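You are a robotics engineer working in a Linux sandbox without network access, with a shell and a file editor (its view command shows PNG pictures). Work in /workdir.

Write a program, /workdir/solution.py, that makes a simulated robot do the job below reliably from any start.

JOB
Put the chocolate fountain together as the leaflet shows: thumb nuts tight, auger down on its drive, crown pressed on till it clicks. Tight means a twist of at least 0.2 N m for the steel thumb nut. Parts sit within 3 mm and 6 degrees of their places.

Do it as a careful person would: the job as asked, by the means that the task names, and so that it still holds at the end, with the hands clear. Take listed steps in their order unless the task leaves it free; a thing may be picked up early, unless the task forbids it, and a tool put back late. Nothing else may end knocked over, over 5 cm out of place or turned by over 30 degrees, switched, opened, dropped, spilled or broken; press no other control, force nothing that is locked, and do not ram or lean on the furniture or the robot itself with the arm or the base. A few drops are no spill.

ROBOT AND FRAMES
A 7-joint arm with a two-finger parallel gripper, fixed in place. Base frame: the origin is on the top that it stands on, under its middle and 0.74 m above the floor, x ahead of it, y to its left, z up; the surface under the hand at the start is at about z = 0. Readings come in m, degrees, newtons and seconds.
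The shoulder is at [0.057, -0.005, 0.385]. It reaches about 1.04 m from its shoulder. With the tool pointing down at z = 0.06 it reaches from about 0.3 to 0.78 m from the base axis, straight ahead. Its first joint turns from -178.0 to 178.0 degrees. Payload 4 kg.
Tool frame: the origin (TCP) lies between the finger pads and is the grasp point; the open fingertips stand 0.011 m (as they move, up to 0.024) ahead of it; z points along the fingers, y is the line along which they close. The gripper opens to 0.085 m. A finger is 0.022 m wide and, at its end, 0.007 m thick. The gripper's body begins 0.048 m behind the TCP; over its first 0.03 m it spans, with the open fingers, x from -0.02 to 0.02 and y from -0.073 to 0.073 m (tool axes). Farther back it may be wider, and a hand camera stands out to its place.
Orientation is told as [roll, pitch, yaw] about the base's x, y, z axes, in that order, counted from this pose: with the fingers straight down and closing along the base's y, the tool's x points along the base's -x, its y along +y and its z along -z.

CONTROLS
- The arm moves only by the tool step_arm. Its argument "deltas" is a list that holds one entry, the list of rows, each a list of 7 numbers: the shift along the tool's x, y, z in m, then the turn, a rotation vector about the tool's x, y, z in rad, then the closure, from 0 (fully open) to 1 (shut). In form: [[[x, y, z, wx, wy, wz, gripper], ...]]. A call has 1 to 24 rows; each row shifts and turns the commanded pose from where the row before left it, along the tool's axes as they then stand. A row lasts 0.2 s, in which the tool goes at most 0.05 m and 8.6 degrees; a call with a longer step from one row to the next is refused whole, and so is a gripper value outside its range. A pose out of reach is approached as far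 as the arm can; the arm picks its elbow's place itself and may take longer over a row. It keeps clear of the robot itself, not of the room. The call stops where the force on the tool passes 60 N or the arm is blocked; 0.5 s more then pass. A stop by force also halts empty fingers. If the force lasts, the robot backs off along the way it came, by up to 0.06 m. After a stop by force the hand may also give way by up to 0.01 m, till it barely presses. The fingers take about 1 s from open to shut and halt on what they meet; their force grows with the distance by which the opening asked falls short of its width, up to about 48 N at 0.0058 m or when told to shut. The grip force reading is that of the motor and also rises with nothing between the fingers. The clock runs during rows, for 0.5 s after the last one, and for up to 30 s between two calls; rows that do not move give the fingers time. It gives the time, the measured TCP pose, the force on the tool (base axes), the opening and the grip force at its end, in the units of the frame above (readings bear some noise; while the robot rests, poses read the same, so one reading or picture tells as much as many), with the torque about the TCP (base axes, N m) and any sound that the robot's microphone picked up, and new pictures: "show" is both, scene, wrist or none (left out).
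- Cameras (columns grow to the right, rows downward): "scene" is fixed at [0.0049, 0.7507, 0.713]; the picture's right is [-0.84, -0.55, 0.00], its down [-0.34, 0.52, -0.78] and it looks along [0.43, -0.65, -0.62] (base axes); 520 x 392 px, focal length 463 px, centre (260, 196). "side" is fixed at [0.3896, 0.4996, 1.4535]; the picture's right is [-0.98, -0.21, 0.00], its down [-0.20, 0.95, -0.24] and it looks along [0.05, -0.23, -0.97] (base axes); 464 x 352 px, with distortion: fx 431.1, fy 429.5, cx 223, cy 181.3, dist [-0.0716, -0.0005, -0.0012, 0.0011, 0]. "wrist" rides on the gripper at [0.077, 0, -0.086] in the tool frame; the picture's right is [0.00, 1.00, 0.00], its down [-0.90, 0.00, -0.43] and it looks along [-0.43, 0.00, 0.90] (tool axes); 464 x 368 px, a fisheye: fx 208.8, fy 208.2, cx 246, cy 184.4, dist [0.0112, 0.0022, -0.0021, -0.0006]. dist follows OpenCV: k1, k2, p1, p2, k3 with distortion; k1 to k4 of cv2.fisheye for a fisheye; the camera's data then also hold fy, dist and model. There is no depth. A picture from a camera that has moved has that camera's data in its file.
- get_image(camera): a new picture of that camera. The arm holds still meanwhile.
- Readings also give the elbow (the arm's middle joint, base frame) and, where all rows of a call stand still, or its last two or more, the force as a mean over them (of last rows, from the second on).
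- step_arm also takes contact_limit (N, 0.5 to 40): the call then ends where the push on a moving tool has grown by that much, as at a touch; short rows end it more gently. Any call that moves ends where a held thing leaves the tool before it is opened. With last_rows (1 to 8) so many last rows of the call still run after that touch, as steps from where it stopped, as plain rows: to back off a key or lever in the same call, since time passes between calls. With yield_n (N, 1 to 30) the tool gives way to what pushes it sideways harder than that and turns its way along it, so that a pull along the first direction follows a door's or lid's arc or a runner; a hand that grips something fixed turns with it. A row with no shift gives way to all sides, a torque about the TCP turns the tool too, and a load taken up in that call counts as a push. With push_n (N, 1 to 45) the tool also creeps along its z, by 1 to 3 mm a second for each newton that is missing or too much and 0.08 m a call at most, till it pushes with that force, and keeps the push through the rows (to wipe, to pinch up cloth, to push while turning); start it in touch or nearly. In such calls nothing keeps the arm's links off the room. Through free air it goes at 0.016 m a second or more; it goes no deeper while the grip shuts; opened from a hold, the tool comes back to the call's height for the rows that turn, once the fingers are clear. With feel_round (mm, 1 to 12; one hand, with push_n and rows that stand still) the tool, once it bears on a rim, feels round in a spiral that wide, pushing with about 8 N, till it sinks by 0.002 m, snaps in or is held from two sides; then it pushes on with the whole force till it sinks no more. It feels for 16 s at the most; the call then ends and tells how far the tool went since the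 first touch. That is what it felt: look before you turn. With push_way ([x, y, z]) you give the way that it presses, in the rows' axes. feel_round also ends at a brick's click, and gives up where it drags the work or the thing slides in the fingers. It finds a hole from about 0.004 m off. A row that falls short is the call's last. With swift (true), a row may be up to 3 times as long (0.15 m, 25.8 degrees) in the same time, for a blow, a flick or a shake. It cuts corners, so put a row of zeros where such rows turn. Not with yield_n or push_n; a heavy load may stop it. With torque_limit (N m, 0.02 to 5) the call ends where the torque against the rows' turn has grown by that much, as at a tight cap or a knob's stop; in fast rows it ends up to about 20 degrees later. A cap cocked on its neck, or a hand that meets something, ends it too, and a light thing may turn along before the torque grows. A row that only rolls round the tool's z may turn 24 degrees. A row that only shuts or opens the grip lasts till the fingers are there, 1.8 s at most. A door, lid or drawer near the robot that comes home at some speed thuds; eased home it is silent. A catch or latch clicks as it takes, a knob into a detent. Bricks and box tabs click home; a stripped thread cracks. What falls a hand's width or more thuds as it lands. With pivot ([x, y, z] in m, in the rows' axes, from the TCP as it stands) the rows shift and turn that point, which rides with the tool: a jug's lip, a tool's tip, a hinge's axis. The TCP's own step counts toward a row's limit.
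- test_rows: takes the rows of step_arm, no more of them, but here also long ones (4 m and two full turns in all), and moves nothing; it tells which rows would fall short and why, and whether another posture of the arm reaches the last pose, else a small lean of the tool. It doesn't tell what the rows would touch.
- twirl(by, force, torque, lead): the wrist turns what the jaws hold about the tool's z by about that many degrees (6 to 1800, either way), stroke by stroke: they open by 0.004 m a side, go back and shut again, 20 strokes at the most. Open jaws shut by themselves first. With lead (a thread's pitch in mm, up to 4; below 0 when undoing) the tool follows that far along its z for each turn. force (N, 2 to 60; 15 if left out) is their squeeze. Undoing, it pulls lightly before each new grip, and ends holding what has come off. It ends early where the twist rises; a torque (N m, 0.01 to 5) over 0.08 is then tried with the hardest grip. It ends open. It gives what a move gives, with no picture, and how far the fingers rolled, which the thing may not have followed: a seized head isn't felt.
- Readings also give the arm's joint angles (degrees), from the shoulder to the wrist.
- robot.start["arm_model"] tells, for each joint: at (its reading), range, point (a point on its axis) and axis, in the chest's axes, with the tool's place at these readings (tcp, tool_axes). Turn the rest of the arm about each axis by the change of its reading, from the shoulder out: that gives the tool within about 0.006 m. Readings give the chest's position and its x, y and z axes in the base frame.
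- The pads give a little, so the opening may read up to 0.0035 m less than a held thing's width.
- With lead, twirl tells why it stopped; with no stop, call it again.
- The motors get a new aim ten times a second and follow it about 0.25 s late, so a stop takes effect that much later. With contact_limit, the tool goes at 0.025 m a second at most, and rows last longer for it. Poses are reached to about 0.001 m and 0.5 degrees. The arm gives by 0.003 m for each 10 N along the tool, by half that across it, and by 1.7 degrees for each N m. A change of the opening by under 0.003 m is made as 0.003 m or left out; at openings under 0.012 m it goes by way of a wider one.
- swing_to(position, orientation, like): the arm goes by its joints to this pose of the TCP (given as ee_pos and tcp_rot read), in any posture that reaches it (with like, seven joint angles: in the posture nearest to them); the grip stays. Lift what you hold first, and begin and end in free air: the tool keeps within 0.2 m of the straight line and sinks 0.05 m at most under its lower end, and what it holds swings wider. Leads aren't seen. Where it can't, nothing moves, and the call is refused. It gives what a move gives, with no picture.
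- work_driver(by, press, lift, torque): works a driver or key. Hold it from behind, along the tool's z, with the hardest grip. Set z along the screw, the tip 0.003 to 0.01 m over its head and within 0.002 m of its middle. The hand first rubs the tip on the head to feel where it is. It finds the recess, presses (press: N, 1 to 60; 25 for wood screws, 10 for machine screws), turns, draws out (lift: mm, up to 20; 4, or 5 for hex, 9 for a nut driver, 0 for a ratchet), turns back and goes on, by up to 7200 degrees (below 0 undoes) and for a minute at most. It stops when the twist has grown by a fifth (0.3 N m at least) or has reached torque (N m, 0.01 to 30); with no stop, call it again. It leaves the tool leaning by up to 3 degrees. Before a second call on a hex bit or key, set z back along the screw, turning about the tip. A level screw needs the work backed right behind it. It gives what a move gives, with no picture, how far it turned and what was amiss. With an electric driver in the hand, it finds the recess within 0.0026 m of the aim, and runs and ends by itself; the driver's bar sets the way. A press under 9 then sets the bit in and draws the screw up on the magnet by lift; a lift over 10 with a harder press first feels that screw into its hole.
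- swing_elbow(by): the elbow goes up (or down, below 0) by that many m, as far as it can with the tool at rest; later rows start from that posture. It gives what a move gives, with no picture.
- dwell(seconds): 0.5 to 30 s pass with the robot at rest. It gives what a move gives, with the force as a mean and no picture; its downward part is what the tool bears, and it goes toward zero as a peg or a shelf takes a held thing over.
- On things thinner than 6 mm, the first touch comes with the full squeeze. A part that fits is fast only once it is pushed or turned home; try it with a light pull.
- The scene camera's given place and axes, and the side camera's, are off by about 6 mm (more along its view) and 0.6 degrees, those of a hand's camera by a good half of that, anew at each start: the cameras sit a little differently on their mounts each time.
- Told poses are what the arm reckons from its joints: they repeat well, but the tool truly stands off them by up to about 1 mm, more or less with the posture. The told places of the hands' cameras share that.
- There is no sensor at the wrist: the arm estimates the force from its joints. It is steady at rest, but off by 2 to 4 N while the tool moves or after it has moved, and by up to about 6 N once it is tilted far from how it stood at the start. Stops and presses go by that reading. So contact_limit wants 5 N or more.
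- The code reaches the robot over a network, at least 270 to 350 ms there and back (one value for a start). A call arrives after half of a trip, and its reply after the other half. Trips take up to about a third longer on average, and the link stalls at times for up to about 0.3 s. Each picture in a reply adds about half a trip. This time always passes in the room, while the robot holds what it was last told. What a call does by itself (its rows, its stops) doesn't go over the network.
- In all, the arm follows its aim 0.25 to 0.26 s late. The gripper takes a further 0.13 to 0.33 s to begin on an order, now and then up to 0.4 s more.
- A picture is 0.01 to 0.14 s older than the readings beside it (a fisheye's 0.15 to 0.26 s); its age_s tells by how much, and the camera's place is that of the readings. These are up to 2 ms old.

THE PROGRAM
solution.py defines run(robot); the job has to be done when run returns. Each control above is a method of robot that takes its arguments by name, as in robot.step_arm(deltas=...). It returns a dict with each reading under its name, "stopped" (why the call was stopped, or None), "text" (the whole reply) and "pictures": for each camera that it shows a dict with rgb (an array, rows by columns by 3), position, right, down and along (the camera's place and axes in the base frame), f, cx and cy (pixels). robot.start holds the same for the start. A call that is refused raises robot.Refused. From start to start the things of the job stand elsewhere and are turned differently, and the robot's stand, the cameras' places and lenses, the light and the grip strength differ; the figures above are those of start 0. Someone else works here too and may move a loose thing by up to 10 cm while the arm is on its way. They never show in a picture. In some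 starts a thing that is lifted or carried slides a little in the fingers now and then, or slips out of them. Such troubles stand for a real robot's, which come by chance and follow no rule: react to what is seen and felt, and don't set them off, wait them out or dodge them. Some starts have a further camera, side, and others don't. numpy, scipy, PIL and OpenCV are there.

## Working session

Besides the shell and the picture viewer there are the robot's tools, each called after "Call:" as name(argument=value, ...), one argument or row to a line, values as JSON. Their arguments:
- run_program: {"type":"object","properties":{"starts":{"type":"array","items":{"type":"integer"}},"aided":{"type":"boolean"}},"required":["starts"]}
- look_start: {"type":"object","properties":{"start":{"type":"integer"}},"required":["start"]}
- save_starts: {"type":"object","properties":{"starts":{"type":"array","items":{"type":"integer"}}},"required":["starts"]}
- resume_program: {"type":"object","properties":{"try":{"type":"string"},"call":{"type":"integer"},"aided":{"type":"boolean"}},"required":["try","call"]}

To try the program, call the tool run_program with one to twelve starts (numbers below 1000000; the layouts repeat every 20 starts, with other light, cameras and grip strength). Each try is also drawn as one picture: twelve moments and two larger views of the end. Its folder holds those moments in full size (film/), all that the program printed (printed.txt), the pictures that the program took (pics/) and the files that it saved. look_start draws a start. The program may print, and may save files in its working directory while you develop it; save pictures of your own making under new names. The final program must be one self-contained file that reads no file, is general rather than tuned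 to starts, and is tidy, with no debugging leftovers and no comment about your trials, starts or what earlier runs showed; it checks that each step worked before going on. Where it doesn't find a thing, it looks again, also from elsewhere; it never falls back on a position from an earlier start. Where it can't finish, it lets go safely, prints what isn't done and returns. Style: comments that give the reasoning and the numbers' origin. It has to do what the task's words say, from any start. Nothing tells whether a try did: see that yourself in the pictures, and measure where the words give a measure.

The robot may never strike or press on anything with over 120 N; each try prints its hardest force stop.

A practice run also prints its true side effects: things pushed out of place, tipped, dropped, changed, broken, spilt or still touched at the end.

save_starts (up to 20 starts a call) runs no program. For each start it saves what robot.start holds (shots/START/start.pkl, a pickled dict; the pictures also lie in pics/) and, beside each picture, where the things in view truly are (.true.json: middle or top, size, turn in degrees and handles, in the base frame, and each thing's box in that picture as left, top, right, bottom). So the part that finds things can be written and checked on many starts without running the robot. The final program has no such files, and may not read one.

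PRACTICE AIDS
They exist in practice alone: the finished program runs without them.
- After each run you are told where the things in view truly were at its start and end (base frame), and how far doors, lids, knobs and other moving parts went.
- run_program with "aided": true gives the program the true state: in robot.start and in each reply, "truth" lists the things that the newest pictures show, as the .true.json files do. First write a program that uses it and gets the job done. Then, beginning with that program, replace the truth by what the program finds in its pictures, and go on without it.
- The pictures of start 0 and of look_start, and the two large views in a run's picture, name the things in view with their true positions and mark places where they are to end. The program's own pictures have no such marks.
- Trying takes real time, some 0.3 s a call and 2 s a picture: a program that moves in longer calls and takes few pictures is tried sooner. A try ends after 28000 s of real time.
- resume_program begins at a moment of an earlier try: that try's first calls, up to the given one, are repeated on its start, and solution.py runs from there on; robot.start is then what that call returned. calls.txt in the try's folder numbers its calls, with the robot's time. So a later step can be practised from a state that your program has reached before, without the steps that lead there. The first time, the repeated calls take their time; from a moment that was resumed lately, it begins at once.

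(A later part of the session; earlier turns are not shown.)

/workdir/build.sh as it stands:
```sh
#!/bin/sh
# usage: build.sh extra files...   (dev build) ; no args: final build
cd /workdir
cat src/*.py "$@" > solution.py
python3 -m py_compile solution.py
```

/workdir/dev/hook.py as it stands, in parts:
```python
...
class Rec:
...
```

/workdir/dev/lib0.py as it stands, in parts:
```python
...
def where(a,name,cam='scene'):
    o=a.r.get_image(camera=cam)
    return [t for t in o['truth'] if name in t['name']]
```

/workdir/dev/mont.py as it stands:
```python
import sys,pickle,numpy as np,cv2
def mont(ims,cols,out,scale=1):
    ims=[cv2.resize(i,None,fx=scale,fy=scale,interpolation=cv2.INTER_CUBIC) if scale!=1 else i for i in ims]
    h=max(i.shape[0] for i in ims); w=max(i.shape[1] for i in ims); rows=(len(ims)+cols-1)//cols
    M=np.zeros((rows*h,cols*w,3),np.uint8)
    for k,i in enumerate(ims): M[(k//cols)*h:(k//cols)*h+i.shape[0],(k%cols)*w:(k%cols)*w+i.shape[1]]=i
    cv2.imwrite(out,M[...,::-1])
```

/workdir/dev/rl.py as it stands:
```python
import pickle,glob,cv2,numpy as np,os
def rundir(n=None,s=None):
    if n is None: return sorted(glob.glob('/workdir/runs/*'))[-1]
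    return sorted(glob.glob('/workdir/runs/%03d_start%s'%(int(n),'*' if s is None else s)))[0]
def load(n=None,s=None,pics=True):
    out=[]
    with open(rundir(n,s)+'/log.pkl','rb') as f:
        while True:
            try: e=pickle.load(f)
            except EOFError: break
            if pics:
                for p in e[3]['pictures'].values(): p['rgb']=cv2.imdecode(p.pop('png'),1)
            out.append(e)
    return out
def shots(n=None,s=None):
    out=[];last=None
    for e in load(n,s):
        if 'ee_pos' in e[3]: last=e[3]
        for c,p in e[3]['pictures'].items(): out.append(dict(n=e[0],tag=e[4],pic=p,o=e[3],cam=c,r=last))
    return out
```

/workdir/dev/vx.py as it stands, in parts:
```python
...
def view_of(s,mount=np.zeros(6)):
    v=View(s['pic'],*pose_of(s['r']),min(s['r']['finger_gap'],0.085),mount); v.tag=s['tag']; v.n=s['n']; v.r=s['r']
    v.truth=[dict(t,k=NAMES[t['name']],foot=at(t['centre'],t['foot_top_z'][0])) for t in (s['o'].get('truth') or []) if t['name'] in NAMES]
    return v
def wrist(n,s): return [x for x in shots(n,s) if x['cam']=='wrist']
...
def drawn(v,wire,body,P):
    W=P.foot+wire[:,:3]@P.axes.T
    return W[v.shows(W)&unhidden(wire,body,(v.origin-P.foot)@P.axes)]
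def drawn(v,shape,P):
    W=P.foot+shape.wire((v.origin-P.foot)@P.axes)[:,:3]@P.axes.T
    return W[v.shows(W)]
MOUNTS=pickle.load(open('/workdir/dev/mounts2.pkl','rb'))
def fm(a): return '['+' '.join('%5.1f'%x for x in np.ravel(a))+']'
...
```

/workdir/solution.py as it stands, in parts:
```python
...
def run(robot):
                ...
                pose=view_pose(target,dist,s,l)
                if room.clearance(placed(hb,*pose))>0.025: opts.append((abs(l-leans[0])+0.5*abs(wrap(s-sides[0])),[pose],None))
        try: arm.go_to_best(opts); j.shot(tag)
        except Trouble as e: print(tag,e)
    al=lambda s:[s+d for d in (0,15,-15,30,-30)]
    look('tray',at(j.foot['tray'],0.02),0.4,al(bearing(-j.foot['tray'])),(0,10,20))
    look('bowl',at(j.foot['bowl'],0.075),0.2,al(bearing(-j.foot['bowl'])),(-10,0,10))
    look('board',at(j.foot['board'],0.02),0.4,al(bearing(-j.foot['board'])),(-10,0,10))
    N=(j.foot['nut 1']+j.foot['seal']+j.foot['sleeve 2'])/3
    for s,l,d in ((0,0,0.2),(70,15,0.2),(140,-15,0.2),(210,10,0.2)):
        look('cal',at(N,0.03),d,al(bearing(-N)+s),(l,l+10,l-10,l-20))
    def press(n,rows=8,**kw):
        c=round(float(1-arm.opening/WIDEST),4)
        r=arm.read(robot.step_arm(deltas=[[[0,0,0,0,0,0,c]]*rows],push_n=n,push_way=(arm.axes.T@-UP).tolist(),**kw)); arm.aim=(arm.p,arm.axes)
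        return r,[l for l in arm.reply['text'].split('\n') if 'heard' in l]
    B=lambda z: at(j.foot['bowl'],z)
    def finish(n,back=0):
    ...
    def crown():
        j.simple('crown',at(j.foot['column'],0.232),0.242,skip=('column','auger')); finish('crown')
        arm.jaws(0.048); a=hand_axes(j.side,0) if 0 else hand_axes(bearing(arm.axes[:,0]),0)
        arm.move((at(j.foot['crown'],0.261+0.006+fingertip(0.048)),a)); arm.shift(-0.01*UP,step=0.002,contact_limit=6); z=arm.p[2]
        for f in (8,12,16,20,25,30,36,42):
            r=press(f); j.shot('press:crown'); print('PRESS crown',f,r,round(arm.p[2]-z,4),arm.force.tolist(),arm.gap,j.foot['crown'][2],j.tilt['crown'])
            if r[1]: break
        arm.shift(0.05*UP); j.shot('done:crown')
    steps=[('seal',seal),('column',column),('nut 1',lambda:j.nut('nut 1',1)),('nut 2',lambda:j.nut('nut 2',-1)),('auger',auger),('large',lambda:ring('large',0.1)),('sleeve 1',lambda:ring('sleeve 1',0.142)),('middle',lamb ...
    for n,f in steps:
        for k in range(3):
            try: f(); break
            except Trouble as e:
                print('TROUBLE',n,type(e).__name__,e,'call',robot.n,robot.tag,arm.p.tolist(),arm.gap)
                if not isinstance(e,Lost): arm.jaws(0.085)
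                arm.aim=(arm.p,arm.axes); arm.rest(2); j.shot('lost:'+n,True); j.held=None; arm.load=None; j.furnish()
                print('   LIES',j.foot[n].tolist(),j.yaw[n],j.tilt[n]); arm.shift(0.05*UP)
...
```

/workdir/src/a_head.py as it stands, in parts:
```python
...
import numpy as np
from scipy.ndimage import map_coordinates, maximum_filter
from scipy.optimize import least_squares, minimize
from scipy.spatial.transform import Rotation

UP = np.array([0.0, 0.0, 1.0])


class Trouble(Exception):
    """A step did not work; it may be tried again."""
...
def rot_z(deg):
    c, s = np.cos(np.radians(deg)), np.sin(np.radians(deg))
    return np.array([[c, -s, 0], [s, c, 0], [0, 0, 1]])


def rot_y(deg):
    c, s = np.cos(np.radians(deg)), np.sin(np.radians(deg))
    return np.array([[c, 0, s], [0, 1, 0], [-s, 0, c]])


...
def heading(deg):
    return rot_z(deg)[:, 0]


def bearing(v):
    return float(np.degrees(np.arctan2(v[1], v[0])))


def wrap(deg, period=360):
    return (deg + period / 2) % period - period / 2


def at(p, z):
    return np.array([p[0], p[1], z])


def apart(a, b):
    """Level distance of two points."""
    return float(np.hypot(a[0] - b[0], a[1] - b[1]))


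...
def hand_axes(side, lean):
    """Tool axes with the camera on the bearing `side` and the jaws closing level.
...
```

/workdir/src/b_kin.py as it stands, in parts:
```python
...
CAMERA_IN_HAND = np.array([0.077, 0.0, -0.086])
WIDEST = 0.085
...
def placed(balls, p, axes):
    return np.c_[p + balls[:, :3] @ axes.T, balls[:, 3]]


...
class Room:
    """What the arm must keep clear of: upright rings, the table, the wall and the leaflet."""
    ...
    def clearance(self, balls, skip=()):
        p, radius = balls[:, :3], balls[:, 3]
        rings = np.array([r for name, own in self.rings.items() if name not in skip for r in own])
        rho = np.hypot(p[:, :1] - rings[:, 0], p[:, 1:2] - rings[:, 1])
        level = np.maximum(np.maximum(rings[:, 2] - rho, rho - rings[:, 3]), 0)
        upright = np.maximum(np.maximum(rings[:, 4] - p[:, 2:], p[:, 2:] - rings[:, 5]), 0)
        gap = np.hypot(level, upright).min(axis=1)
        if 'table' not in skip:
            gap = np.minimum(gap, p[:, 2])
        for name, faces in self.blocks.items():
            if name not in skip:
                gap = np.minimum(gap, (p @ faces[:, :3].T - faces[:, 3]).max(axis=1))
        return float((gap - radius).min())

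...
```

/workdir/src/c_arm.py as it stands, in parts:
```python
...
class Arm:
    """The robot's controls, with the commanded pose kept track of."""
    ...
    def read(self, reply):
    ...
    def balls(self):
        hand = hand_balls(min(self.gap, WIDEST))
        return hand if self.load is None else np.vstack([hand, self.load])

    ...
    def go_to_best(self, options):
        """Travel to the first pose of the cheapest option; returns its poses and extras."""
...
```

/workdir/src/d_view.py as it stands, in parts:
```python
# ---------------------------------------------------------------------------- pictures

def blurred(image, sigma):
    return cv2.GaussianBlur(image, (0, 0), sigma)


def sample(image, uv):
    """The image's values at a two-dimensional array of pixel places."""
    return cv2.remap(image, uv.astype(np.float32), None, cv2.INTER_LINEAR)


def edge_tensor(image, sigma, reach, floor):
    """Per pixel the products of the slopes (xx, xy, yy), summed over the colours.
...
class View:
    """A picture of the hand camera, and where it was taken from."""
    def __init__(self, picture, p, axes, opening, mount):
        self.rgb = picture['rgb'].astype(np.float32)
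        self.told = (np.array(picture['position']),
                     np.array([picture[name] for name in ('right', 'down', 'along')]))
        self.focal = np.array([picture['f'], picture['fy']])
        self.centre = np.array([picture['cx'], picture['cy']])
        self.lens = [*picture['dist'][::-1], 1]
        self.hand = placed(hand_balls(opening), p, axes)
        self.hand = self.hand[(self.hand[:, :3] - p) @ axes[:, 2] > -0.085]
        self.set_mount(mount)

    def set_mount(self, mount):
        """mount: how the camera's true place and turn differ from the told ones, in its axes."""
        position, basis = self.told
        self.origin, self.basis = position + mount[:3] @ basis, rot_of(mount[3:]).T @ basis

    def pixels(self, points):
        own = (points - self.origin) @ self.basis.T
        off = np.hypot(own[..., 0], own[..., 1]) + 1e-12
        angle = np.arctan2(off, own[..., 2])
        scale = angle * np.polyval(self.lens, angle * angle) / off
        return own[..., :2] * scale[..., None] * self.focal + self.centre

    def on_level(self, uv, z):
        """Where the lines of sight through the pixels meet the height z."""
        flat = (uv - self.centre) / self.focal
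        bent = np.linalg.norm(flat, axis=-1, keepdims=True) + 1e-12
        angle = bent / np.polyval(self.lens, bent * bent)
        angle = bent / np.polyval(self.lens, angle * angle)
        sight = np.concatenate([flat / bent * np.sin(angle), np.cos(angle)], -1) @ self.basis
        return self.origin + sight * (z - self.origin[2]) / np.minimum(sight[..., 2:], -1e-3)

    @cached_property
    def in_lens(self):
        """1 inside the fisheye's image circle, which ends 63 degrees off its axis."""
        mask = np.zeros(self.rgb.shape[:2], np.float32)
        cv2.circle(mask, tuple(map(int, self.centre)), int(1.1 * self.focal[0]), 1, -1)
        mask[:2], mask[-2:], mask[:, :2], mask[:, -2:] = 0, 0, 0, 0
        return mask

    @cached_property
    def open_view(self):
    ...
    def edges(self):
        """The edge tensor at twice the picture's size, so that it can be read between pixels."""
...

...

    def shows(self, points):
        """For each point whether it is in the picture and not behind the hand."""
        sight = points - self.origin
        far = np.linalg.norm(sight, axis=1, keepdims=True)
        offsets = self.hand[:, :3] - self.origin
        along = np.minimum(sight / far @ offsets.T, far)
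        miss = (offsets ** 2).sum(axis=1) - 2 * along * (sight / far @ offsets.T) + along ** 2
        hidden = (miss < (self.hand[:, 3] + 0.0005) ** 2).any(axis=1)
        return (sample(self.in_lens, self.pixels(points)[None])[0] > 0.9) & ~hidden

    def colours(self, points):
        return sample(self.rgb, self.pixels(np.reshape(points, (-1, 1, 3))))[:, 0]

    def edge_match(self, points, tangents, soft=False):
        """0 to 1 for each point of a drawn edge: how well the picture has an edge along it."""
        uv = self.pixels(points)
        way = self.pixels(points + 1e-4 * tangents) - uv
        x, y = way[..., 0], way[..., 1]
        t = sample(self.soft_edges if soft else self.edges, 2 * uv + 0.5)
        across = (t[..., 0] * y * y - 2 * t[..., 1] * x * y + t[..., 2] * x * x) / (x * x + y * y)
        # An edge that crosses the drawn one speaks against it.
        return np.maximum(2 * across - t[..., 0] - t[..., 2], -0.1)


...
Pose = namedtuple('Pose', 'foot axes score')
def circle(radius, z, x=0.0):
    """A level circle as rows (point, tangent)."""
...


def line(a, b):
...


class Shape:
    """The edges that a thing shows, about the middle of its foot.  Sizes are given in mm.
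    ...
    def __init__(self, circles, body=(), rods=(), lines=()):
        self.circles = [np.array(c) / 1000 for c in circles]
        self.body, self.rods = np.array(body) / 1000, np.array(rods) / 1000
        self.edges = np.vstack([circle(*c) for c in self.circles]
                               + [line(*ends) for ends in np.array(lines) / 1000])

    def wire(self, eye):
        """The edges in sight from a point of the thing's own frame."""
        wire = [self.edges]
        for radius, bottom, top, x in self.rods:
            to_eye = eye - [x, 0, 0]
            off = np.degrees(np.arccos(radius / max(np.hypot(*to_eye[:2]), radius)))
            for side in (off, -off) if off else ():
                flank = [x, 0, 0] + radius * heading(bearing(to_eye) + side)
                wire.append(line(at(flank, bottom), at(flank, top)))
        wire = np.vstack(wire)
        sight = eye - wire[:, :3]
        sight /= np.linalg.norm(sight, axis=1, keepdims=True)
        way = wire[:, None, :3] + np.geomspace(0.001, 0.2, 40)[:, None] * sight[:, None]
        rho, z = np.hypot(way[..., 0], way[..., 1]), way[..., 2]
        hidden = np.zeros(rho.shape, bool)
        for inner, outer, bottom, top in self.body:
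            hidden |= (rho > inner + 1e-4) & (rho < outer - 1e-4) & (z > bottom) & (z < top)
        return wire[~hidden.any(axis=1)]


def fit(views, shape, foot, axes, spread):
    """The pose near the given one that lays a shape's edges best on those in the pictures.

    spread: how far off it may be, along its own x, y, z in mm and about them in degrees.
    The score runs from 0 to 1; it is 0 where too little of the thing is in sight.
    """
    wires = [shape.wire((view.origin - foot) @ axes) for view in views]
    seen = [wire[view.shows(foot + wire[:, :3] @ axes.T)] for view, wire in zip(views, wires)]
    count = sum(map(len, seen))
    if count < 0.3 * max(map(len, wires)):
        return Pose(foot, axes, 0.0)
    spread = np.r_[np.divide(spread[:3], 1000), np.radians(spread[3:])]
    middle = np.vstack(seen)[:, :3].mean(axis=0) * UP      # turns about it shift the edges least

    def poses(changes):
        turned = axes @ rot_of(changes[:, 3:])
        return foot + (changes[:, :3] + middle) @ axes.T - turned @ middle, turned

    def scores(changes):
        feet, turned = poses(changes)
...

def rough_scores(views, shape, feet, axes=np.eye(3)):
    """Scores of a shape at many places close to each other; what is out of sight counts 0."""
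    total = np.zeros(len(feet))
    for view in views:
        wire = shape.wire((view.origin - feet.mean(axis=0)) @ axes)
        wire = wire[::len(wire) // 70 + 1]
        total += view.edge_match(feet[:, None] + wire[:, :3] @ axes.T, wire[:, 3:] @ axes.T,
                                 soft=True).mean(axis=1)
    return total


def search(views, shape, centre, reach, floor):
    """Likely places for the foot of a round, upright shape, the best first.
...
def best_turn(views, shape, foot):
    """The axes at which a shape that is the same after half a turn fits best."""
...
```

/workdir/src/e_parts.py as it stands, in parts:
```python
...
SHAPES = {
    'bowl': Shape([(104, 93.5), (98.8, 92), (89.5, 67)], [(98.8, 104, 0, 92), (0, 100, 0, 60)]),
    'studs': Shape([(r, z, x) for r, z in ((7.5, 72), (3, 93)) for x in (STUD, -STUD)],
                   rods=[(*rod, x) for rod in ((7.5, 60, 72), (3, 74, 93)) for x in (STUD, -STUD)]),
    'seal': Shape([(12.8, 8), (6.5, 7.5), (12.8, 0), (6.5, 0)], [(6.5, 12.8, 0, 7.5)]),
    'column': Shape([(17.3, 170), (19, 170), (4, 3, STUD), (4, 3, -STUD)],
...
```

```bash
cd /workdir && python3 - <<'E'
s=open('src/d_view.py').read()
a=s.index("    @cached_property\n    def edges(self):"); b=s.index("    def shows(self, points):")
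s=s[:a]+'''    def edges(self, blur):
        """The edge tensor at twice the picture's size, so that it can be read between pixels.

        With a blur (pixels) it serves a search in steps, and the hand's own edges are left out.
        """
        if blur not in self.tensors:
            large = cv2.resize(self.rgb, None, fx=2, fy=2, interpolation=cv2.INTER_CUBIC)
            tensor = edge_tensor(large, 1.4 if blur else 1.0, 3, 1.5)
            if blur:
                room = cv2.resize(self.open_view, None, fx=2, fy=2)
                tensor = blurred(tensor * room[..., None], 2 * blur)
            self.tensors[blur] = tensor
        return self.tensors[blur]

'''+s[b:]
s=s.replace("        self.set_mount(mount)\n","        self.tensors = {}\n        self.set_mount(mount)\n",1)
s=s.replace("soft=False):","blur=0):").replace("self.soft_edges if soft else self.edges,","self.edges(blur),")
s=s.replace("def rough_scores(views, shape, feet, axes=np.eye(3)):","def rough_scores(views, shape, feet, axes=np.eye(3), blur=0.6):").replace("soft=True).mean","blur).mean")
s=s.replace("        return (sample(self.in_lens, self.pixels(points)[None])[0] > 0.9) & ~hidden","        return (sample(self.in_lens, self.pixels(points)[None])[0] > 0.9) & ~hidden")
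s=s.replace("        return wire[~hidden.any(axis=1)]","        hidden[0] = False       # never none at all\n        return wire[~hidden.any(axis=1)]")
open('src/d_view.py','w').write(s)
E
cat > dev/t10.py <<'E'
exec(open('/workdir/dev/vx.py').read())
import time
M1=pickle.load(open('/workdir/dev/mounts.pkl','rb')); M1.update(MOUNTS)
L=[((-210,y,z),(210,y,z)) for y,z in((0,265),(96,0),(-96,0))]+[((x,0,265),(x,y,0)) for x in(-210,210) for y in(96,-96)]
S=Shape([],lines=L); ims=[]
for run,st in [(17,0),(17,7),(17,9),(17,10),(10,20),(10,22),(10,29),(10,32)]:
    V=[view_of(s,M1[run,st]) for s in wrist(run,st) if s['tag'] in('survey','tray')]
    t0=time.time()
    B=[t for v in V for t in v.truth if t['k']=='bowl'][0]['foot']
    ticks=np.arange(-.65,.65,.012); g=np.dstack(np.meshgrid(B[0]+ticks,B[1]+ticks,0.,indexing='ij')).reshape(-1,3)
    d=np.linalg.norm(g-B,axis=1); g=g[(d>.2)&(d<.65)&(np.hypot(*g[:,:2].T)>.25)&(np.hypot(*g[:,:2].T)<.75)]
    c=[]
    for yaw in range(0,180,4):
        sc=rough_scores(V,S,g,rot_z(yaw),2.5); c.append((sc.max(),yaw,g[sc.argmax()]))
    c.sort(key=lambda x:-x[0])
    P=sorted([fit(V,S,f,rot_z(y),(8,8,0,0,0,2)) for _,y,f in c[:8]],key=lambda p:-p.score)
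    print(st,[(round(float(a),2),y) for a,y,f in c[:4]],[(round(p.score,2),fm(p.foot[:2]*100),round(bearing(p.axes[:,0]))) for p in P[:8:3]],[(t['centre'],t['yaw']) for v in V for t in v.truth if t['k']=='leaflet'][:1],'%.0fs'%(time.time()-t0))
    v=V[-2]; im=v.rgb.astype(np.uint8)
    for u in v.pixels(drawn(v,S,P[0])): cv2.circle(im,tuple(map(int,u)),2,(255,0,0),-1)
    ims.append(im)
mont(ims,4,'/workdir/v/a.png')
E
python3 dev/t10.py
```

```text
0 [(0.23, 136), (0.19, 152), (0.18, 132), (0.18, 156)] [(0.33, '[ 35.9 -33.4]', 152), (0.27, '[ 68.6  -0.6]', 135), (0.2, '[ 35.9 -33.9]', 157)] [([0.361, -0.331, 0.133], 152.0)] 6s
7 [(0.16, 140), (0.15, 144), (0.15, 148), (0.14, 152)] [(0.2, '[ 37.8  37.7]', 135), (0.14, '[ 34.8   1.1]', 143), (0.12, '[ 35.3  -3.0]', 150)] [([0.372, -0.271, 0.133], 143.0)] 5s
9 [(0.18, 96), (0.16, 100), (0.15, 88), (0.15, 92)] [(0.18, '[ 31.7 -56.6]', 88), (0.17, '[ 39.4   8.9]', 96), (0.13, '[ 18.8 -19.0]', 72)] [([0.131, -0.449, 0.133], 88.0)] 5s
10 [(0.16, 76), (0.16, 96), (0.15, 80), (0.14, 112)] [(0.13, '[ 18.3 -16.7]', 86), (0.12, '[ 30.1  11.2]', 64), (0.11, '[ 25.2  11.5]', 74)] [([0.128, -0.443, 0.133], 93.0)] 6s
20 [(0.19, 136), (0.15, 132), (0.13, 152), (0.12, 140)] [(0.58, '[ 45.9  22.2]', 135), (0.41, '[ 35.6 -33.4]', 152), (0.2, '[ 33.1  23.4]', 159)] [] 4s
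22 [(0.17, 136), (0.13, 132), (0.11, 140), (0.1, 76)] [(0.34, '[ 58.1   9.8]', 135), (0.13, '[ 57.3 -15.0]', 81), (0.12, '[ 50.0  -9.4]', 25)] [([0.419, -0.282, 0.133], 138.0)] 5s
29 [(0.14, 96), (0.12, 92), (0.12, 100), (0.11, 84)] [(0.24, '[ 39.5   7.7]', 96), (0.2, '[ 31.6 -58.2]', 87), (0.15, '[ 27.3   9.4]', 101)] [([0.131, -0.449, 0.133], 88.0)] 4s
32 [(0.16, 8), (0.16, 4), (0.14, 136), (0.14, 16)] [(0.24, '[ 67.4   2.6]', 8), (0.2, '[ 65.8  11.2]', 162), (0.14, '[ 69.7  18.6]', 138)] [([0.677, 0.026, 0.133], -171.0)] 4s
```

View /workdir/v/a.png

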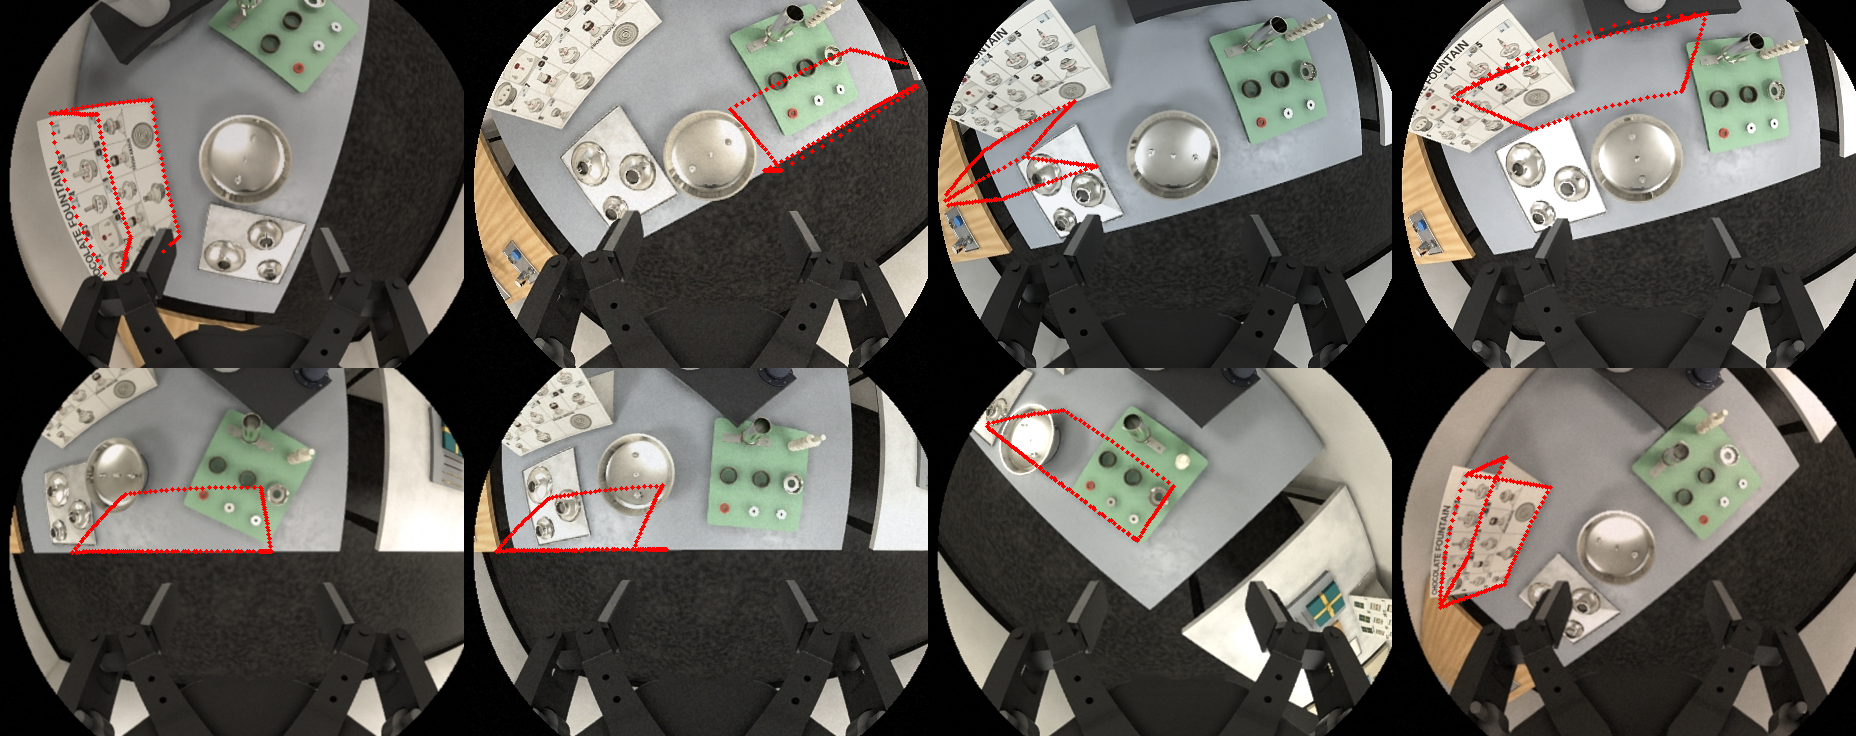

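```bash
cd /workdir
python3 - <<'E'
s=open('src/d_view.py').read()
a=s.index("    def on_level(self, uv, z):"); b=s.index("    @cached_property\n    def in_lens")
s=s[:a]+'''    def sights(self, uv):
        """The lines of sight through pixels."""
        flat = (uv - self.centre) / self.focal
        bent = np.linalg.norm(flat, axis=-1, keepdims=True) + 1e-12
        angle = bent / np.polyval(self.lens, bent * bent)
        angle = bent / np.polyval(self.lens, angle * angle)
        return np.concatenate([flat / bent * np.sin(angle), np.cos(angle)], -1) @ self.basis

'''+s[b:]
s=s.replace('''    def colours(self, points):
        return sample(self.rgb, self.pixels(np.reshape(points, (-1, 1, 3))))[:, 0]
''','''    def hues(self, grid):
        """The shares of red, green and blue at a two-dimensional array of points."""
        rgb = sample(self.rgb, self.pixels(grid)) + 10      # so that black comes out grey
        return rgb / rgb.sum(axis=-1, keepdims=True)
''')
s=s.replace('''    The score runs from 0 to 1; it is 0 where too little of the thing is in sight.
''','''    The score runs from 0 to 1; it is lowered where little of the thing is in sight.
''').replace('''    count = sum(map(len, seen))
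    if count < 0.3 * max(map(len, wires)):
        return Pose(foot, axes, 0.0)
''','''    if not any(map(len, seen)):
        return Pose(foot, axes, 0.0)
    count = max(sum(map(len, seen)), 0.6 * max(map(len, wires)))
''')
s=s.replace('''        self.circles = [np.array(c) / 1000 for c in circles]
        self.body, self.rods = np.array(body) / 1000, np.array(rods) / 1000
        self.edges = np.vstack([circle(*c) for c in self.circles]
                               + [line(*ends) for ends in np.array(lines) / 1000])
''','''        self.body, self.rods = np.array(body) / 1000, np.array(rods) / 1000
        self.edges = np.vstack([circle(*np.divide(c, 1000)) for c in circles]
                               + [line(*ends) for ends in np.array(lines) / 1000])
        self.radius = max([ring[1] for ring in self.body], default=0)
''')
s+='''def green_board(view):
    """Middle, axes and half sizes of the green board that the small parts lie on, or None."""
    ticks = np.arange(-0.7, 0.7, 0.004)
    grid = np.dstack(np.meshgrid(view.origin[0] + ticks, view.origin[1] + ticks, BOARD_TOP))
    # Green makes up 0.38 of the board's colour, and no more than 0.34 of anything near it.
    green = (view.hues(grid)[..., 1] > 0.358) & (sample(view.open_view, view.pixels(grid)) > 0.9)
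    green = cv2.morphologyEx(green.astype(np.uint8), cv2.MORPH_OPEN, np.ones((3, 3)))
    count, labels, stats, _ = cv2.connectedComponentsWithStats(green)
    if count < 2 or stats[1:, cv2.CC_STAT_AREA].max() * 0.004 ** 2 < 0.03:
        return None
    inside = grid[labels == 1 + stats[1:, cv2.CC_STAT_AREA].argmax()]
    middle, sizes, yaw = cv2.minAreaRect(inside[:, :2].astype(np.float32))
    return at(middle, BOARD_TOP), rot_z(yaw), np.array(sizes) / 2


def printed_points(first, second):
    """Places of the corners of print and the like, from two pictures taken a few cm apart."""
    greys = [cv2.cvtColor(v.rgb, cv2.COLOR_RGB2GRAY).astype(np.uint8) for v in (first, second)]
    room = cv2.erode(first.open_view, np.ones((13, 13))).astype(np.uint8)
    here = cv2.goodFeaturesToTrack(greys[0], 1500, 0.004, 4, mask=room)
    there = cv2.calcOpticalFlowPyrLK(*greys, here, None, winSize=(13, 13))[0]
    back = cv2.calcOpticalFlowPyrLK(*greys[::-1], there, None, winSize=(13, 13))[0]
    same = np.linalg.norm(back - here, axis=2)[:, 0] < 0.5
    a, b = first.sights(here[same, 0]), second.sights(there[same, 0])
    across = np.cross(a, b)
    far = ((np.cross(second.origin - first.origin, b) * across).sum(axis=1)
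           / ((across ** 2).sum(axis=1) + 1e-12))
    points = first.origin + far[:, None] * a
    return points[np.linalg.norm(second.pixels(points) - there[same, 0], axis=1) < 0.7]


'''
open('src/d_view.py','w').write(s)
s=open('src/a_head.py').read()
s=s.replace("UP = np.array([0.0, 0.0, 1.0])\n","UP = np.array([0.0, 0.0, 1.0])\nUPRIGHT = np.eye(3)\nBOARD_TOP = 0.02\n").replace("import map_coordinates, maximum_filter","import maximum_filter").replace("import least_squares, minimize","import least_squares")
open('src/a_head.py','w').write(s)
s=open('src/d_view.py').read().replace("axes=np.eye(3), blur=0.6","axes=UPRIGHT").replace("                                 blur).mean","                                 blur=0.6).mean")
open('src/d_view.py','w').write(s)
E
cat > src/f_bench.py <<'E'
# ---------------------------------------------------------------------------- finding things

def kind(name):
    return name.split()[0]


def view_pose(target, distance, side, lean):
    """The hand's pose that has the target in the picture's upper half, clear of the fingers."""
    axes = hand_axes(side, lean)
    sight = axes @ rot_y(-17.5) @ UP        # 8 degrees above the camera's axis
    return target - distance * sight - axes @ CAMERA_IN_HAND, axes


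class Bench:
    """Where the things are, as far as the hand camera has told."""

    def __init__(self, arm):
        self.arm, self.room = arm, arm.room
        self.mount = np.zeros(6)
        self.things = {}
        self.board = None

    def look(self):
        arm = self.arm
        picture = arm.robot.get_image(camera='wrist')['pictures']['wrist']
        return View(picture, arm.p, arm.axes, min(arm.gap, WIDEST), self.mount)

    def look_at(self, target, distance, turn=0, lean=-10, aside=0.0):
        """A picture of a place, as near to the wanted viewpoint as the arm gets.

        turn: where the camera is to be, counted from the robot's side of the target.
        aside: how far the target is to lie off the picture's middle.
        """
        options, hand = [], self.arm.balls()
        for more, swerve, tip in itertools.product((0, 0.04, 0.1, 0.18), (0, 20, -20, 45, -45, 90),
                                                   (0, -12, 12, -25, 25)):
            side = bearing(-target) + turn + swerve
            pose = view_pose(target + aside * heading(side + 90), distance + more, side, lean + tip)
            if self.room.clearance(placed(hand, *pose)) > 0.026:
                options.append((1500 * more + abs(swerve) + 2 * abs(tip), [pose], None))
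        self.arm.go_to_best(options)
        return self.look()

    def note(self, name, pose):
        self.things[name] = pose
        x, y, z = pose.foot
        self.room.rings[name] = [(x, y, inner, outer, z + bottom, z + top)
                                 for inner, outer, bottom, top in SHAPES[kind(name)].body]
        if name == 'column':
            self.room.rings[name] += [(*(pose.foot + s * pose.axes[:, 0])[:2], 0, 0.015, z, z + 0.003)
                                      for s in (-0.055, -0.032, 0.032, 0.055)]

    def forget(self, name):
        self.things.pop(name, None)
        self.room.rings.pop(name, None)

    def note_board(self, view):
        self.board = green_board(view) or self.board
        if self.board:
            middle, axes, half = self.board
            faces = [[*(s * axes[:, i]), s * axes[:, i] @ middle + half[i]]
                     for i in (0, 1) for s in (1, -1)]
            self.room.blocks['board'] = np.array(faces + [[*UP, BOARD_TOP]])

    def on_board(self, xy):
        middle, axes, half = self.board
        return (np.abs((xy[..., :2] - middle[:2]) @ axes[:2, :2]) < half).all(axis=-1)

    def floor(self, name, xy):
        """Height of a part's foot at level places; nan where other things are or it cannot stand."""
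        on_board = self.on_board(xy)
        z = np.where(on_board, BOARD_TOP, TRAY_TOP if name in TIERS else 0)
        if name == 'auger':                 # it stands only in its hole in the board
            z = np.where(on_board, 0.004, np.nan)
        for other, pose in self.things.items():
            if other != name:
                room = SHAPES[kind(other)].radius + 0.7 * SHAPES[kind(name)].radius
                z[np.linalg.norm(xy - pose.foot[:2], axis=-1) < room] = np.nan
        return z

    def find(self, name, views, centre, reach):
        """Look for an upright thing round a place and note it; true if it is there."""
        shape, found = SHAPES[kind(name)], []
        rough = SHAPES['tube'] if name == 'column' else shape
        for foot in search(views, rough, centre, reach, lambda xy: self.floor(name, xy))[:8]:
            if name == 'column':
                pose = fit(views, shape, foot, best_turn(views, shape, foot), (3, 3, 0, 0, 0, 2))
            else:
                pose = fit(views, shape, foot, UPRIGHT, (2, 2, 0, 0, 0, 0))
            if pose.score > SURE[kind(name)] and is_red(views, pose) == (name == 'seal'):
                found.append(pose)
        if found:
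            self.note(name, max(found, key=lambda pose: pose.score))
        return bool(found)

    def calibrate(self, views, names, spread):
        """Find the camera's true place on the hand from small round parts seen from many sides."""
        sightings = []
        marks = np.array([self.things[name].foot + 0.012 * UP for name in names])
        for view, (index, name) in itertools.product(views, enumerate(names)):
            pose = fit([view], SHAPES[kind(name)], self.things[name].foot, UPRIGHT,
                       (spread, spread, 0, 0, 0, 0))
            if pose.score > SURE[kind(name)]:
                sightings.append((view, index, view.pixels(pose.foot + 0.012 * UP)))

        def misses(x):
            for view in views:
                view.set_mount(x[:6])
            moved = marks + np.c_[x[6:].reshape(-1, 2), np.zeros(len(marks))]
            pixels = np.ravel([view.pixels(moved[index]) - uv for view, index, uv in sightings])
            # Sightings scatter by 0.25 pixels; the mount is told to be good to 4 mm, 0.35 degrees.
            return np.r_[pixels / 0.25, x[:3] / 0.004, x[3:6] / np.radians(0.35), x[6:] / 0.05]

        start = np.r_[self.mount, np.zeros(2 * len(marks))]
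        x = least_squares(misses, start, loss='soft_l1', x_scale=0.001).x
        misses(x)
        self.mount = x[:6]
        for name, shift in zip(names, x[6:].reshape(-1, 2)):
            self.note(name, self.things[name]._replace(foot=self.things[name].foot + at(shift, 0)))

    def note_leaflet(self, first, second):
        """Mark whatever stands high and is none of the fountain's parts: that is the leaflet."""
        points = printed_points(first, second)
        points = points[(points[:, 2] > 0.04) & (points[:, 2] < 0.32) & ~self.on_board(points)
                        & (np.hypot(points[:, 0], points[:, 1]) > 0.22)]
        for name, pose in self.things.items():
            off = np.linalg.norm(points[:, :2] - pose.foot[:2], axis=1)
            points = points[off > SHAPES[kind(name)].radius + 0.04]
        company = (np.linalg.norm(points[:, None] - points, axis=2) < 0.04).sum(axis=1)
        posts = {tuple(p[:2] // 0.03): p for p in sorted(points[company > 4], key=lambda p: p[2])}
        self.room.rings['leaflet'] = [(x, y, 0, 0.03, 0, z + 0.02) for x, y, z in posts.values()]

    def survey(self):
        """Find everything from above, where the hand cannot meet anything."""
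        arm = self.arm
        self.room.blocks['unknown'] = np.array([[*UP, 0.27]])       # the leaflet is the tallest
        arm.shift(max(0.42 - arm.p[2], 0.01) * UP)
        # The stand may face the table or look along it to the right: either way, half left is free.
        views = []
        for direction in (45, 20, 70):
            views.append(self.look_at(0.5 * heading(direction), 0.6, lean=-5))
            self.note_board(views[-1])
            if self.board and self.find('bowl', views[-1:], self.board[0], 0.6):
                break
        else:
            raise Trouble('the base and the board of parts are not in sight')
        views.append(self.look_at(self.board[0], 0.42))
        self.note_board(views[-1])
        middle, bowl = self.board[0], self.things['bowl'].foot
        marks = [name for name in ('seal', 'sleeve 1', 'sleeve 2')
                 if self.find(name, views[-1:], middle, 0.22)]
        views.append(self.look_at(middle, 0.42, turn=-100))
        # The tiers and the leaflet lie beyond the base.
        pair = [self.look_at(bowl + 0.2 * heading(bearing(bowl - middle)), 0.62, lean=0,
                             turn=wrap(bearing(middle - bowl) - bearing(-bowl)))]
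        arm.shift(0.035 * heading(bearing(middle - bowl)))
        pair.append(self.look())
        self.calibrate(views + pair, marks, 4)
        for name in ('seal', 'sleeve 1', 'sleeve 2', 'column', 'auger', 'crown', 'nut 1', 'nut 2'):
            if name not in self.things:
                self.find(name, views[-2:], middle, 0.22)
        for name in TIERS:
            self.find(name, pair, 1.7 * bowl - 0.7 * middle, 0.35)
        self.note_leaflet(*pair)
        self.high_views = views + pair

    def look_closely(self):
        """Calibrate the camera from near by, then measure the base and its studs."""
        names = [name for name in self.things if kind(name) in ('seal', 'sleeve', 'nut')]
        middle = np.mean([self.things[name].foot for name in names], axis=0) + 0.012 * UP
        # Opposite sides tell the camera's sideways offset; shifts tell its distance and roll.
        views = [self.look_at(middle, 0.21, turn, lean, aside) for turn, lean, aside in
                 ((-80, 10, 0.09), (-80, 10, -0.09), (80, -15, -0.09), (80, -15, 0.09))]
        self.calibrate(self.high_views + views, names, 2)
        self.measure_bowl()

    def measure_bowl(self):
        foot = self.things['bowl'].foot
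        views = [self.look_at(at(foot, 0.075), 0.2, turn, -17) for turn in (50, -50)]
        bowl = fit(views, SHAPES['bowl'], foot, UPRIGHT, (4, 4, 0, 0, 0, 0))
        studs = fit(views, SHAPES['studs'], bowl.foot, best_turn(views, SHAPES['studs'], bowl.foot),
                    (0.3, 0.3, 0, 0, 0, 2))
        self.note('bowl', Pose(bowl.foot, studs.axes, studs.score))


E
python3 - <<'E'
s=open('/workdir/src/e_parts.py').read()
s=s.rstrip('\n')+'''
TIERS = ('large', 'middle', 'small')
TRAY_TOP = 0.004
# Scores above which a search takes a thing as found; shiny steel scores lower than dull faces.
SURE = {'bowl': 0.28, 'seal': 0.38, 'column': 0.26, 'nut': 0.42, 'auger': 0.26, 'large': 0.28,
        'middle': 0.28, 'small': 0.26, 'sleeve': 0.32, 'crown': 0.26}


def is_red(views, pose):
    """Whether there is red where the seal's top face would be: red's share is 0.5 there."""
    ring = pose.foot + circle(0.0097, 0.008)[None, :, :3] @ pose.axes.T
    return max(np.median(view.hues(ring)[..., 0]) for view in views) > 0.44


'''
open('/workdir/src/e_parts.py','w').write(s)
E
cat > dev/chk.py <<'E'
NAMES={'shaft seal':'seal','fountain column':'column','fountain auger':'auger','large fountain tier':'large','middle fountain tier':'middle','small fountain tier':'small','spacer sleeve':'sleeve','fountain crown':'crown','steel thumb nut':'nut','chocolate fountain base':'bowl','fountain leaflet':'leaflet'}
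E
cat > dev/r.py <<'E'
def run(robot):
    robot=Rec(robot); arm=Arm(robot,Room()); b=Bench(arm)
    try:
        robot.tag='high'; b.survey()
        missing=[n for n in ('seal','column','auger','crown','nut 1','nut 2','sleeve 1','sleeve 2',*TIERS) if n not in b.things]
        print('missing',missing)
        if 'column' not in b.things or 'auger' not in b.things: b.room.rings['x']=[(*b.board[0][:2],0,.2,0,.21)]
        del b.room.blocks['unknown']
        robot.tag='close'; b.look_closely()
    except Trouble as e: print('TROUBLE',e)
    pickle.dump(({k:tuple(v) for k,v in b.things.items()},b.mount,b.room.rings,b.board),open('res.pkl','wb'))
E
sed -i 's/        rings = np.array(\[r for name, own in self.rings.items() if name not in skip for r in own\])/        rings = np.array([r for name, own in self.rings.items() if name not in skip for r in own])/' src/b_kin.py
./build.sh dev/hook.py dev/r.py && python3 dev/t9.py tray large 1
```

```text
0 1 large [0] 46 vs 30 1s
7 1 large [0] 44 vs 25 1s
9 1 large [0] 48 vs 28 1s
10 1 large [0] 42 vs 23 1s
20 1 large [0] 42 vs 32 1s
22 1 large [0] 41 vs 23 1s
29 1 large [0] 42 vs 21 1s
32 1 large [0] 48 vs 27 1s
```

Call:
run_program(
  starts=[40,51],
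  aided=true,
)

```text
start 40: the program ran to its end; ended at 72 s after 24 calls; force stops 0; side effects: none; picture: runs/018_start40/film.png
truly, at the start (base frame, m): chocolate fountain base middle [0.485, -0.026, 0.047], turned 127.0 degrees; shaft seal middle [0.368, 0.204, 0.024], turned 108.0 degrees; fountain column middle [0.168, 0.185, 0.105], turned 108.0 degrees; fountain auger middle [0.129, 0.304, 0.104], turned 108.0 degrees; large fountain tier middle [0.731, -0.268, 0.025], turned 133.0 degrees; spacer sleeve middle [0.282, 0.178, 0.032], turned 108.0 degrees; middle fountain tier middle [0.727, -0.112, 0.025], turned 133.0 degrees; spacer sleeve middle [0.254, 0.261, 0.032], turned 108.0 degrees; small fountain tier middle [0.856, -0.172, 0.025], turned 133.0 degrees; fountain crown middle [0.226, 0.345, 0.034], turned 108.0 degrees; steel thumb nut middle [0.342, 0.28, 0.028], turned 108.0 degrees; steel thumb nut middle [0.317, 0.356, 0.028], turned 108.0 degrees; fountain parts board middle [0.244, 0.258, 0.01], turned 108.0 degrees
truly, at the end (base frame, m): chocolate fountain base middle [0.485, -0.026, 0.047], turned 127.0 degrees; shaft seal middle [0.368, 0.204, 0.024], turned 108.0 degrees; fountain column middle [0.168, 0.185, 0.105], turned 108.0 degrees; fountain auger middle [0.129, 0.304, 0.104], turned 108.0 degrees; large fountain tier middle [0.731, -0.268, 0.025], turned 133.0 degrees; spacer sleeve middle [0.282, 0.178, 0.032], turned 108.0 degrees; middle fountain tier middle [0.727, -0.112, 0.025], turned 133.0 degrees; spacer sleeve middle [0.254, 0.261, 0.032], turned 108.0 degrees; small fountain tier middle [0.856, -0.172, 0.025], turned 133.0 degrees; fountain crown middle [0.226, 0.345, 0.034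], turned 108.0 degrees; steel thumb nut middle [0.342, 0.28, 0.028], turned 108.0 degrees; steel thumb nut middle [0.317, 0.356, 0.028], turned 108.0 degrees; fountain leaflet middle [0.361, -0.331, 0.133], turned 152.0 degrees; fountain tray middle [0.746, -0.185, 0.006], turned 133.0 degrees; fountain parts board middle [0.244, 0.258, 0.01], turned 108.0 degrees
missing []

start 51: the program ran to its end; ended at 72 s after 25 calls; force stops 0; side effects: none; picture: runs/018_start51/film.png
truly, at the start (base frame, m): chocolate fountain base middle [0.43, 0.344, 0.047], turned 9.0 degrees; shaft seal middle [0.23, 0.434, 0.024], turned 177.0 degrees; fountain column middle [0.174, 0.241, 0.105], turned 177.0 degrees; fountain auger middle [0.05, 0.248, 0.104], turned 177.0 degrees; large fountain tier middle [0.784, 0.307, 0.025], turned -178.0 degrees; spacer sleeve middle [0.223, 0.344, 0.032], turned 177.0 degrees; middle fountain tier middle [0.662, 0.404, 0.025], turned -178.0 degrees; spacer sleeve middle [0.135, 0.349, 0.032], turned 177.0 degrees; small fountain tier middle [0.792, 0.464, 0.025], turned -178.0 degrees; fountain crown middle [0.047, 0.353, 0.034], turned 177.0 degrees; steel thumb nut middle [0.15, 0.438, 0.028], turned 177.0 degrees; steel thumb nut middle [0.07, 0.442, 0.028], turned 177.0 degrees; fountain leaflet middle [0.641, -0.009, 0.133], turned 167.0 degrees; fountain tray middle [0.729, 0.372, 0.006], turned -178.0 degrees
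truly, at the end (base frame, m): chocolate fountain base middle [0.43, 0.344, 0.047], turned 9.0 degrees; shaft seal middle [0.23, 0.434, 0.024], turned 177.0 degrees; fountain column middle [0.174, 0.241, 0.105], turned 177.0 degrees; fountain auger middle [0.05, 0.248, 0.104], turned 177.0 degrees; large fountain tier middle [0.784, 0.307, 0.025], turned -178.0 degrees; spacer sleeve middle [0.223, 0.344, 0.032], turned 177.0 degrees; middle fountain tier middle [0.662, 0.404, 0.025], turned -178.0 degrees; spacer sleeve middle [0.135, 0.349, 0.032], turned 177.0 degrees; small fountain tier middle [0.792, 0.464, 0.025], turned -178.0 degrees; fountain crown middle [0.047, 0.353, 0.034], turned 177.0 degrees; steel thumb nut middle [0.15, 0.438, 0.028], turned 177.0 degrees; steel thumb nut middle [0.07, 0.442, 0.028], turned 177.0 degrees; fountain tray middle [0.729, 0.372, 0.006], turned -178.0 degrees; fountain parts board middle [0.135, 0.339, 0.01], turned 177.0 degrees; fountain leaflet middle [0.641, -0.009, 0.133], turned 167.0 degrees
missing []
```

```bash
cd /workdir
cat > dev/c1.py <<'E'
exec(open('/workdir/dev/vx.py').read())
ims=[]
for d in sorted(glob.glob('/workdir/runs/%03d_start*'%int(sys.argv[1]))):
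    st=int(d.split('start')[1]); things,mount,rings,board=pickle.load(open(d+'/res.pkl','rb'))[:4]
    L=load(sys.argv[1],st,False); T={}
    for e in L[:30]:
        for t in e[3].get('truth') or []:
            if t['name'] in NAMES: T.setdefault((NAMES[t['name']],tuple(t['centre'])),t)
    out=[]
    for n,(foot,axes,score) in things.items():
        t=min([t for (k,c),t in T.items() if k==kind(n)],key=lambda t:apart(t['centre'],foot))
        out.append(f"{n[:4]} {1000*apart(t['centre'],foot):.1f}/{100*score:.0f}"+(f"/y{wrap(bearing(axes[:,0])-t['yaw'],180):.1f}" if n in('bowl','column') else ''))
    print(st,fm(mount[:3]*1000),len(rings.get('leaflet',[])),' '.join(out))
    im=np.full((480,400,3),255,np.uint8); px=lambda p:(int(60+p[0]*320),int(230-p[1]*320))
    for n,rs in rings.items():
        for r in rs: cv2.circle(im,px(r),max(int(r[3]*320),1),(int(min(r[5],.3)*800),0,255-int(min(r[5],.3)*800)) if n=='leaflet' else (90,90,90),1)
    for (k,c),t in T.items():
        if k=='leaflet': cv2.polylines(im,[np.array([px(c+rot_z(t['yaw'])@[a*.21,b*.096,0]) for a,b in((1,1),(1,-1),(-1,-1),(-1,1))])],True,(0,160,0),2)
    cv2.putText(im,str(st),(4,16),0,.6,(0,0,0)); ims.append(im)
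    if len(sys.argv)>2:
        W=[s for s in wrist(sys.argv[1],st)][1:]; ims+=[W[i]['pic']['rgb'] for i in (2,3,5)]
mont(ims,4,'/workdir/v/a.png')
E
python3 dev/c1.py 18 1
```

```text
40 [ -1.4  -0.3   2.0] 40 bowl 0.6/31/y-0.3 seal 0.5/58 slee 0.4/48 slee 0.6/48 colu 0.6/34/y0.1 auge 0.8/50 crow 1.7/43 nut  1.1/81 nut  0.6/77 larg 1.8/49 midd 2.1/47 smal 1.2/37
51 [  1.8   0.7  -0.5] 29 bowl 0.9/36/y0.6 seal 0.4/59 slee 0.5/51 slee 0.6/45 colu 0.8/39/y-0.4 auge 0.4/66 crow 1.1/40 nut  0.6/78 nut  0.2/75 larg 3.5/47 midd 1.6/44 smal 1.5/37
```

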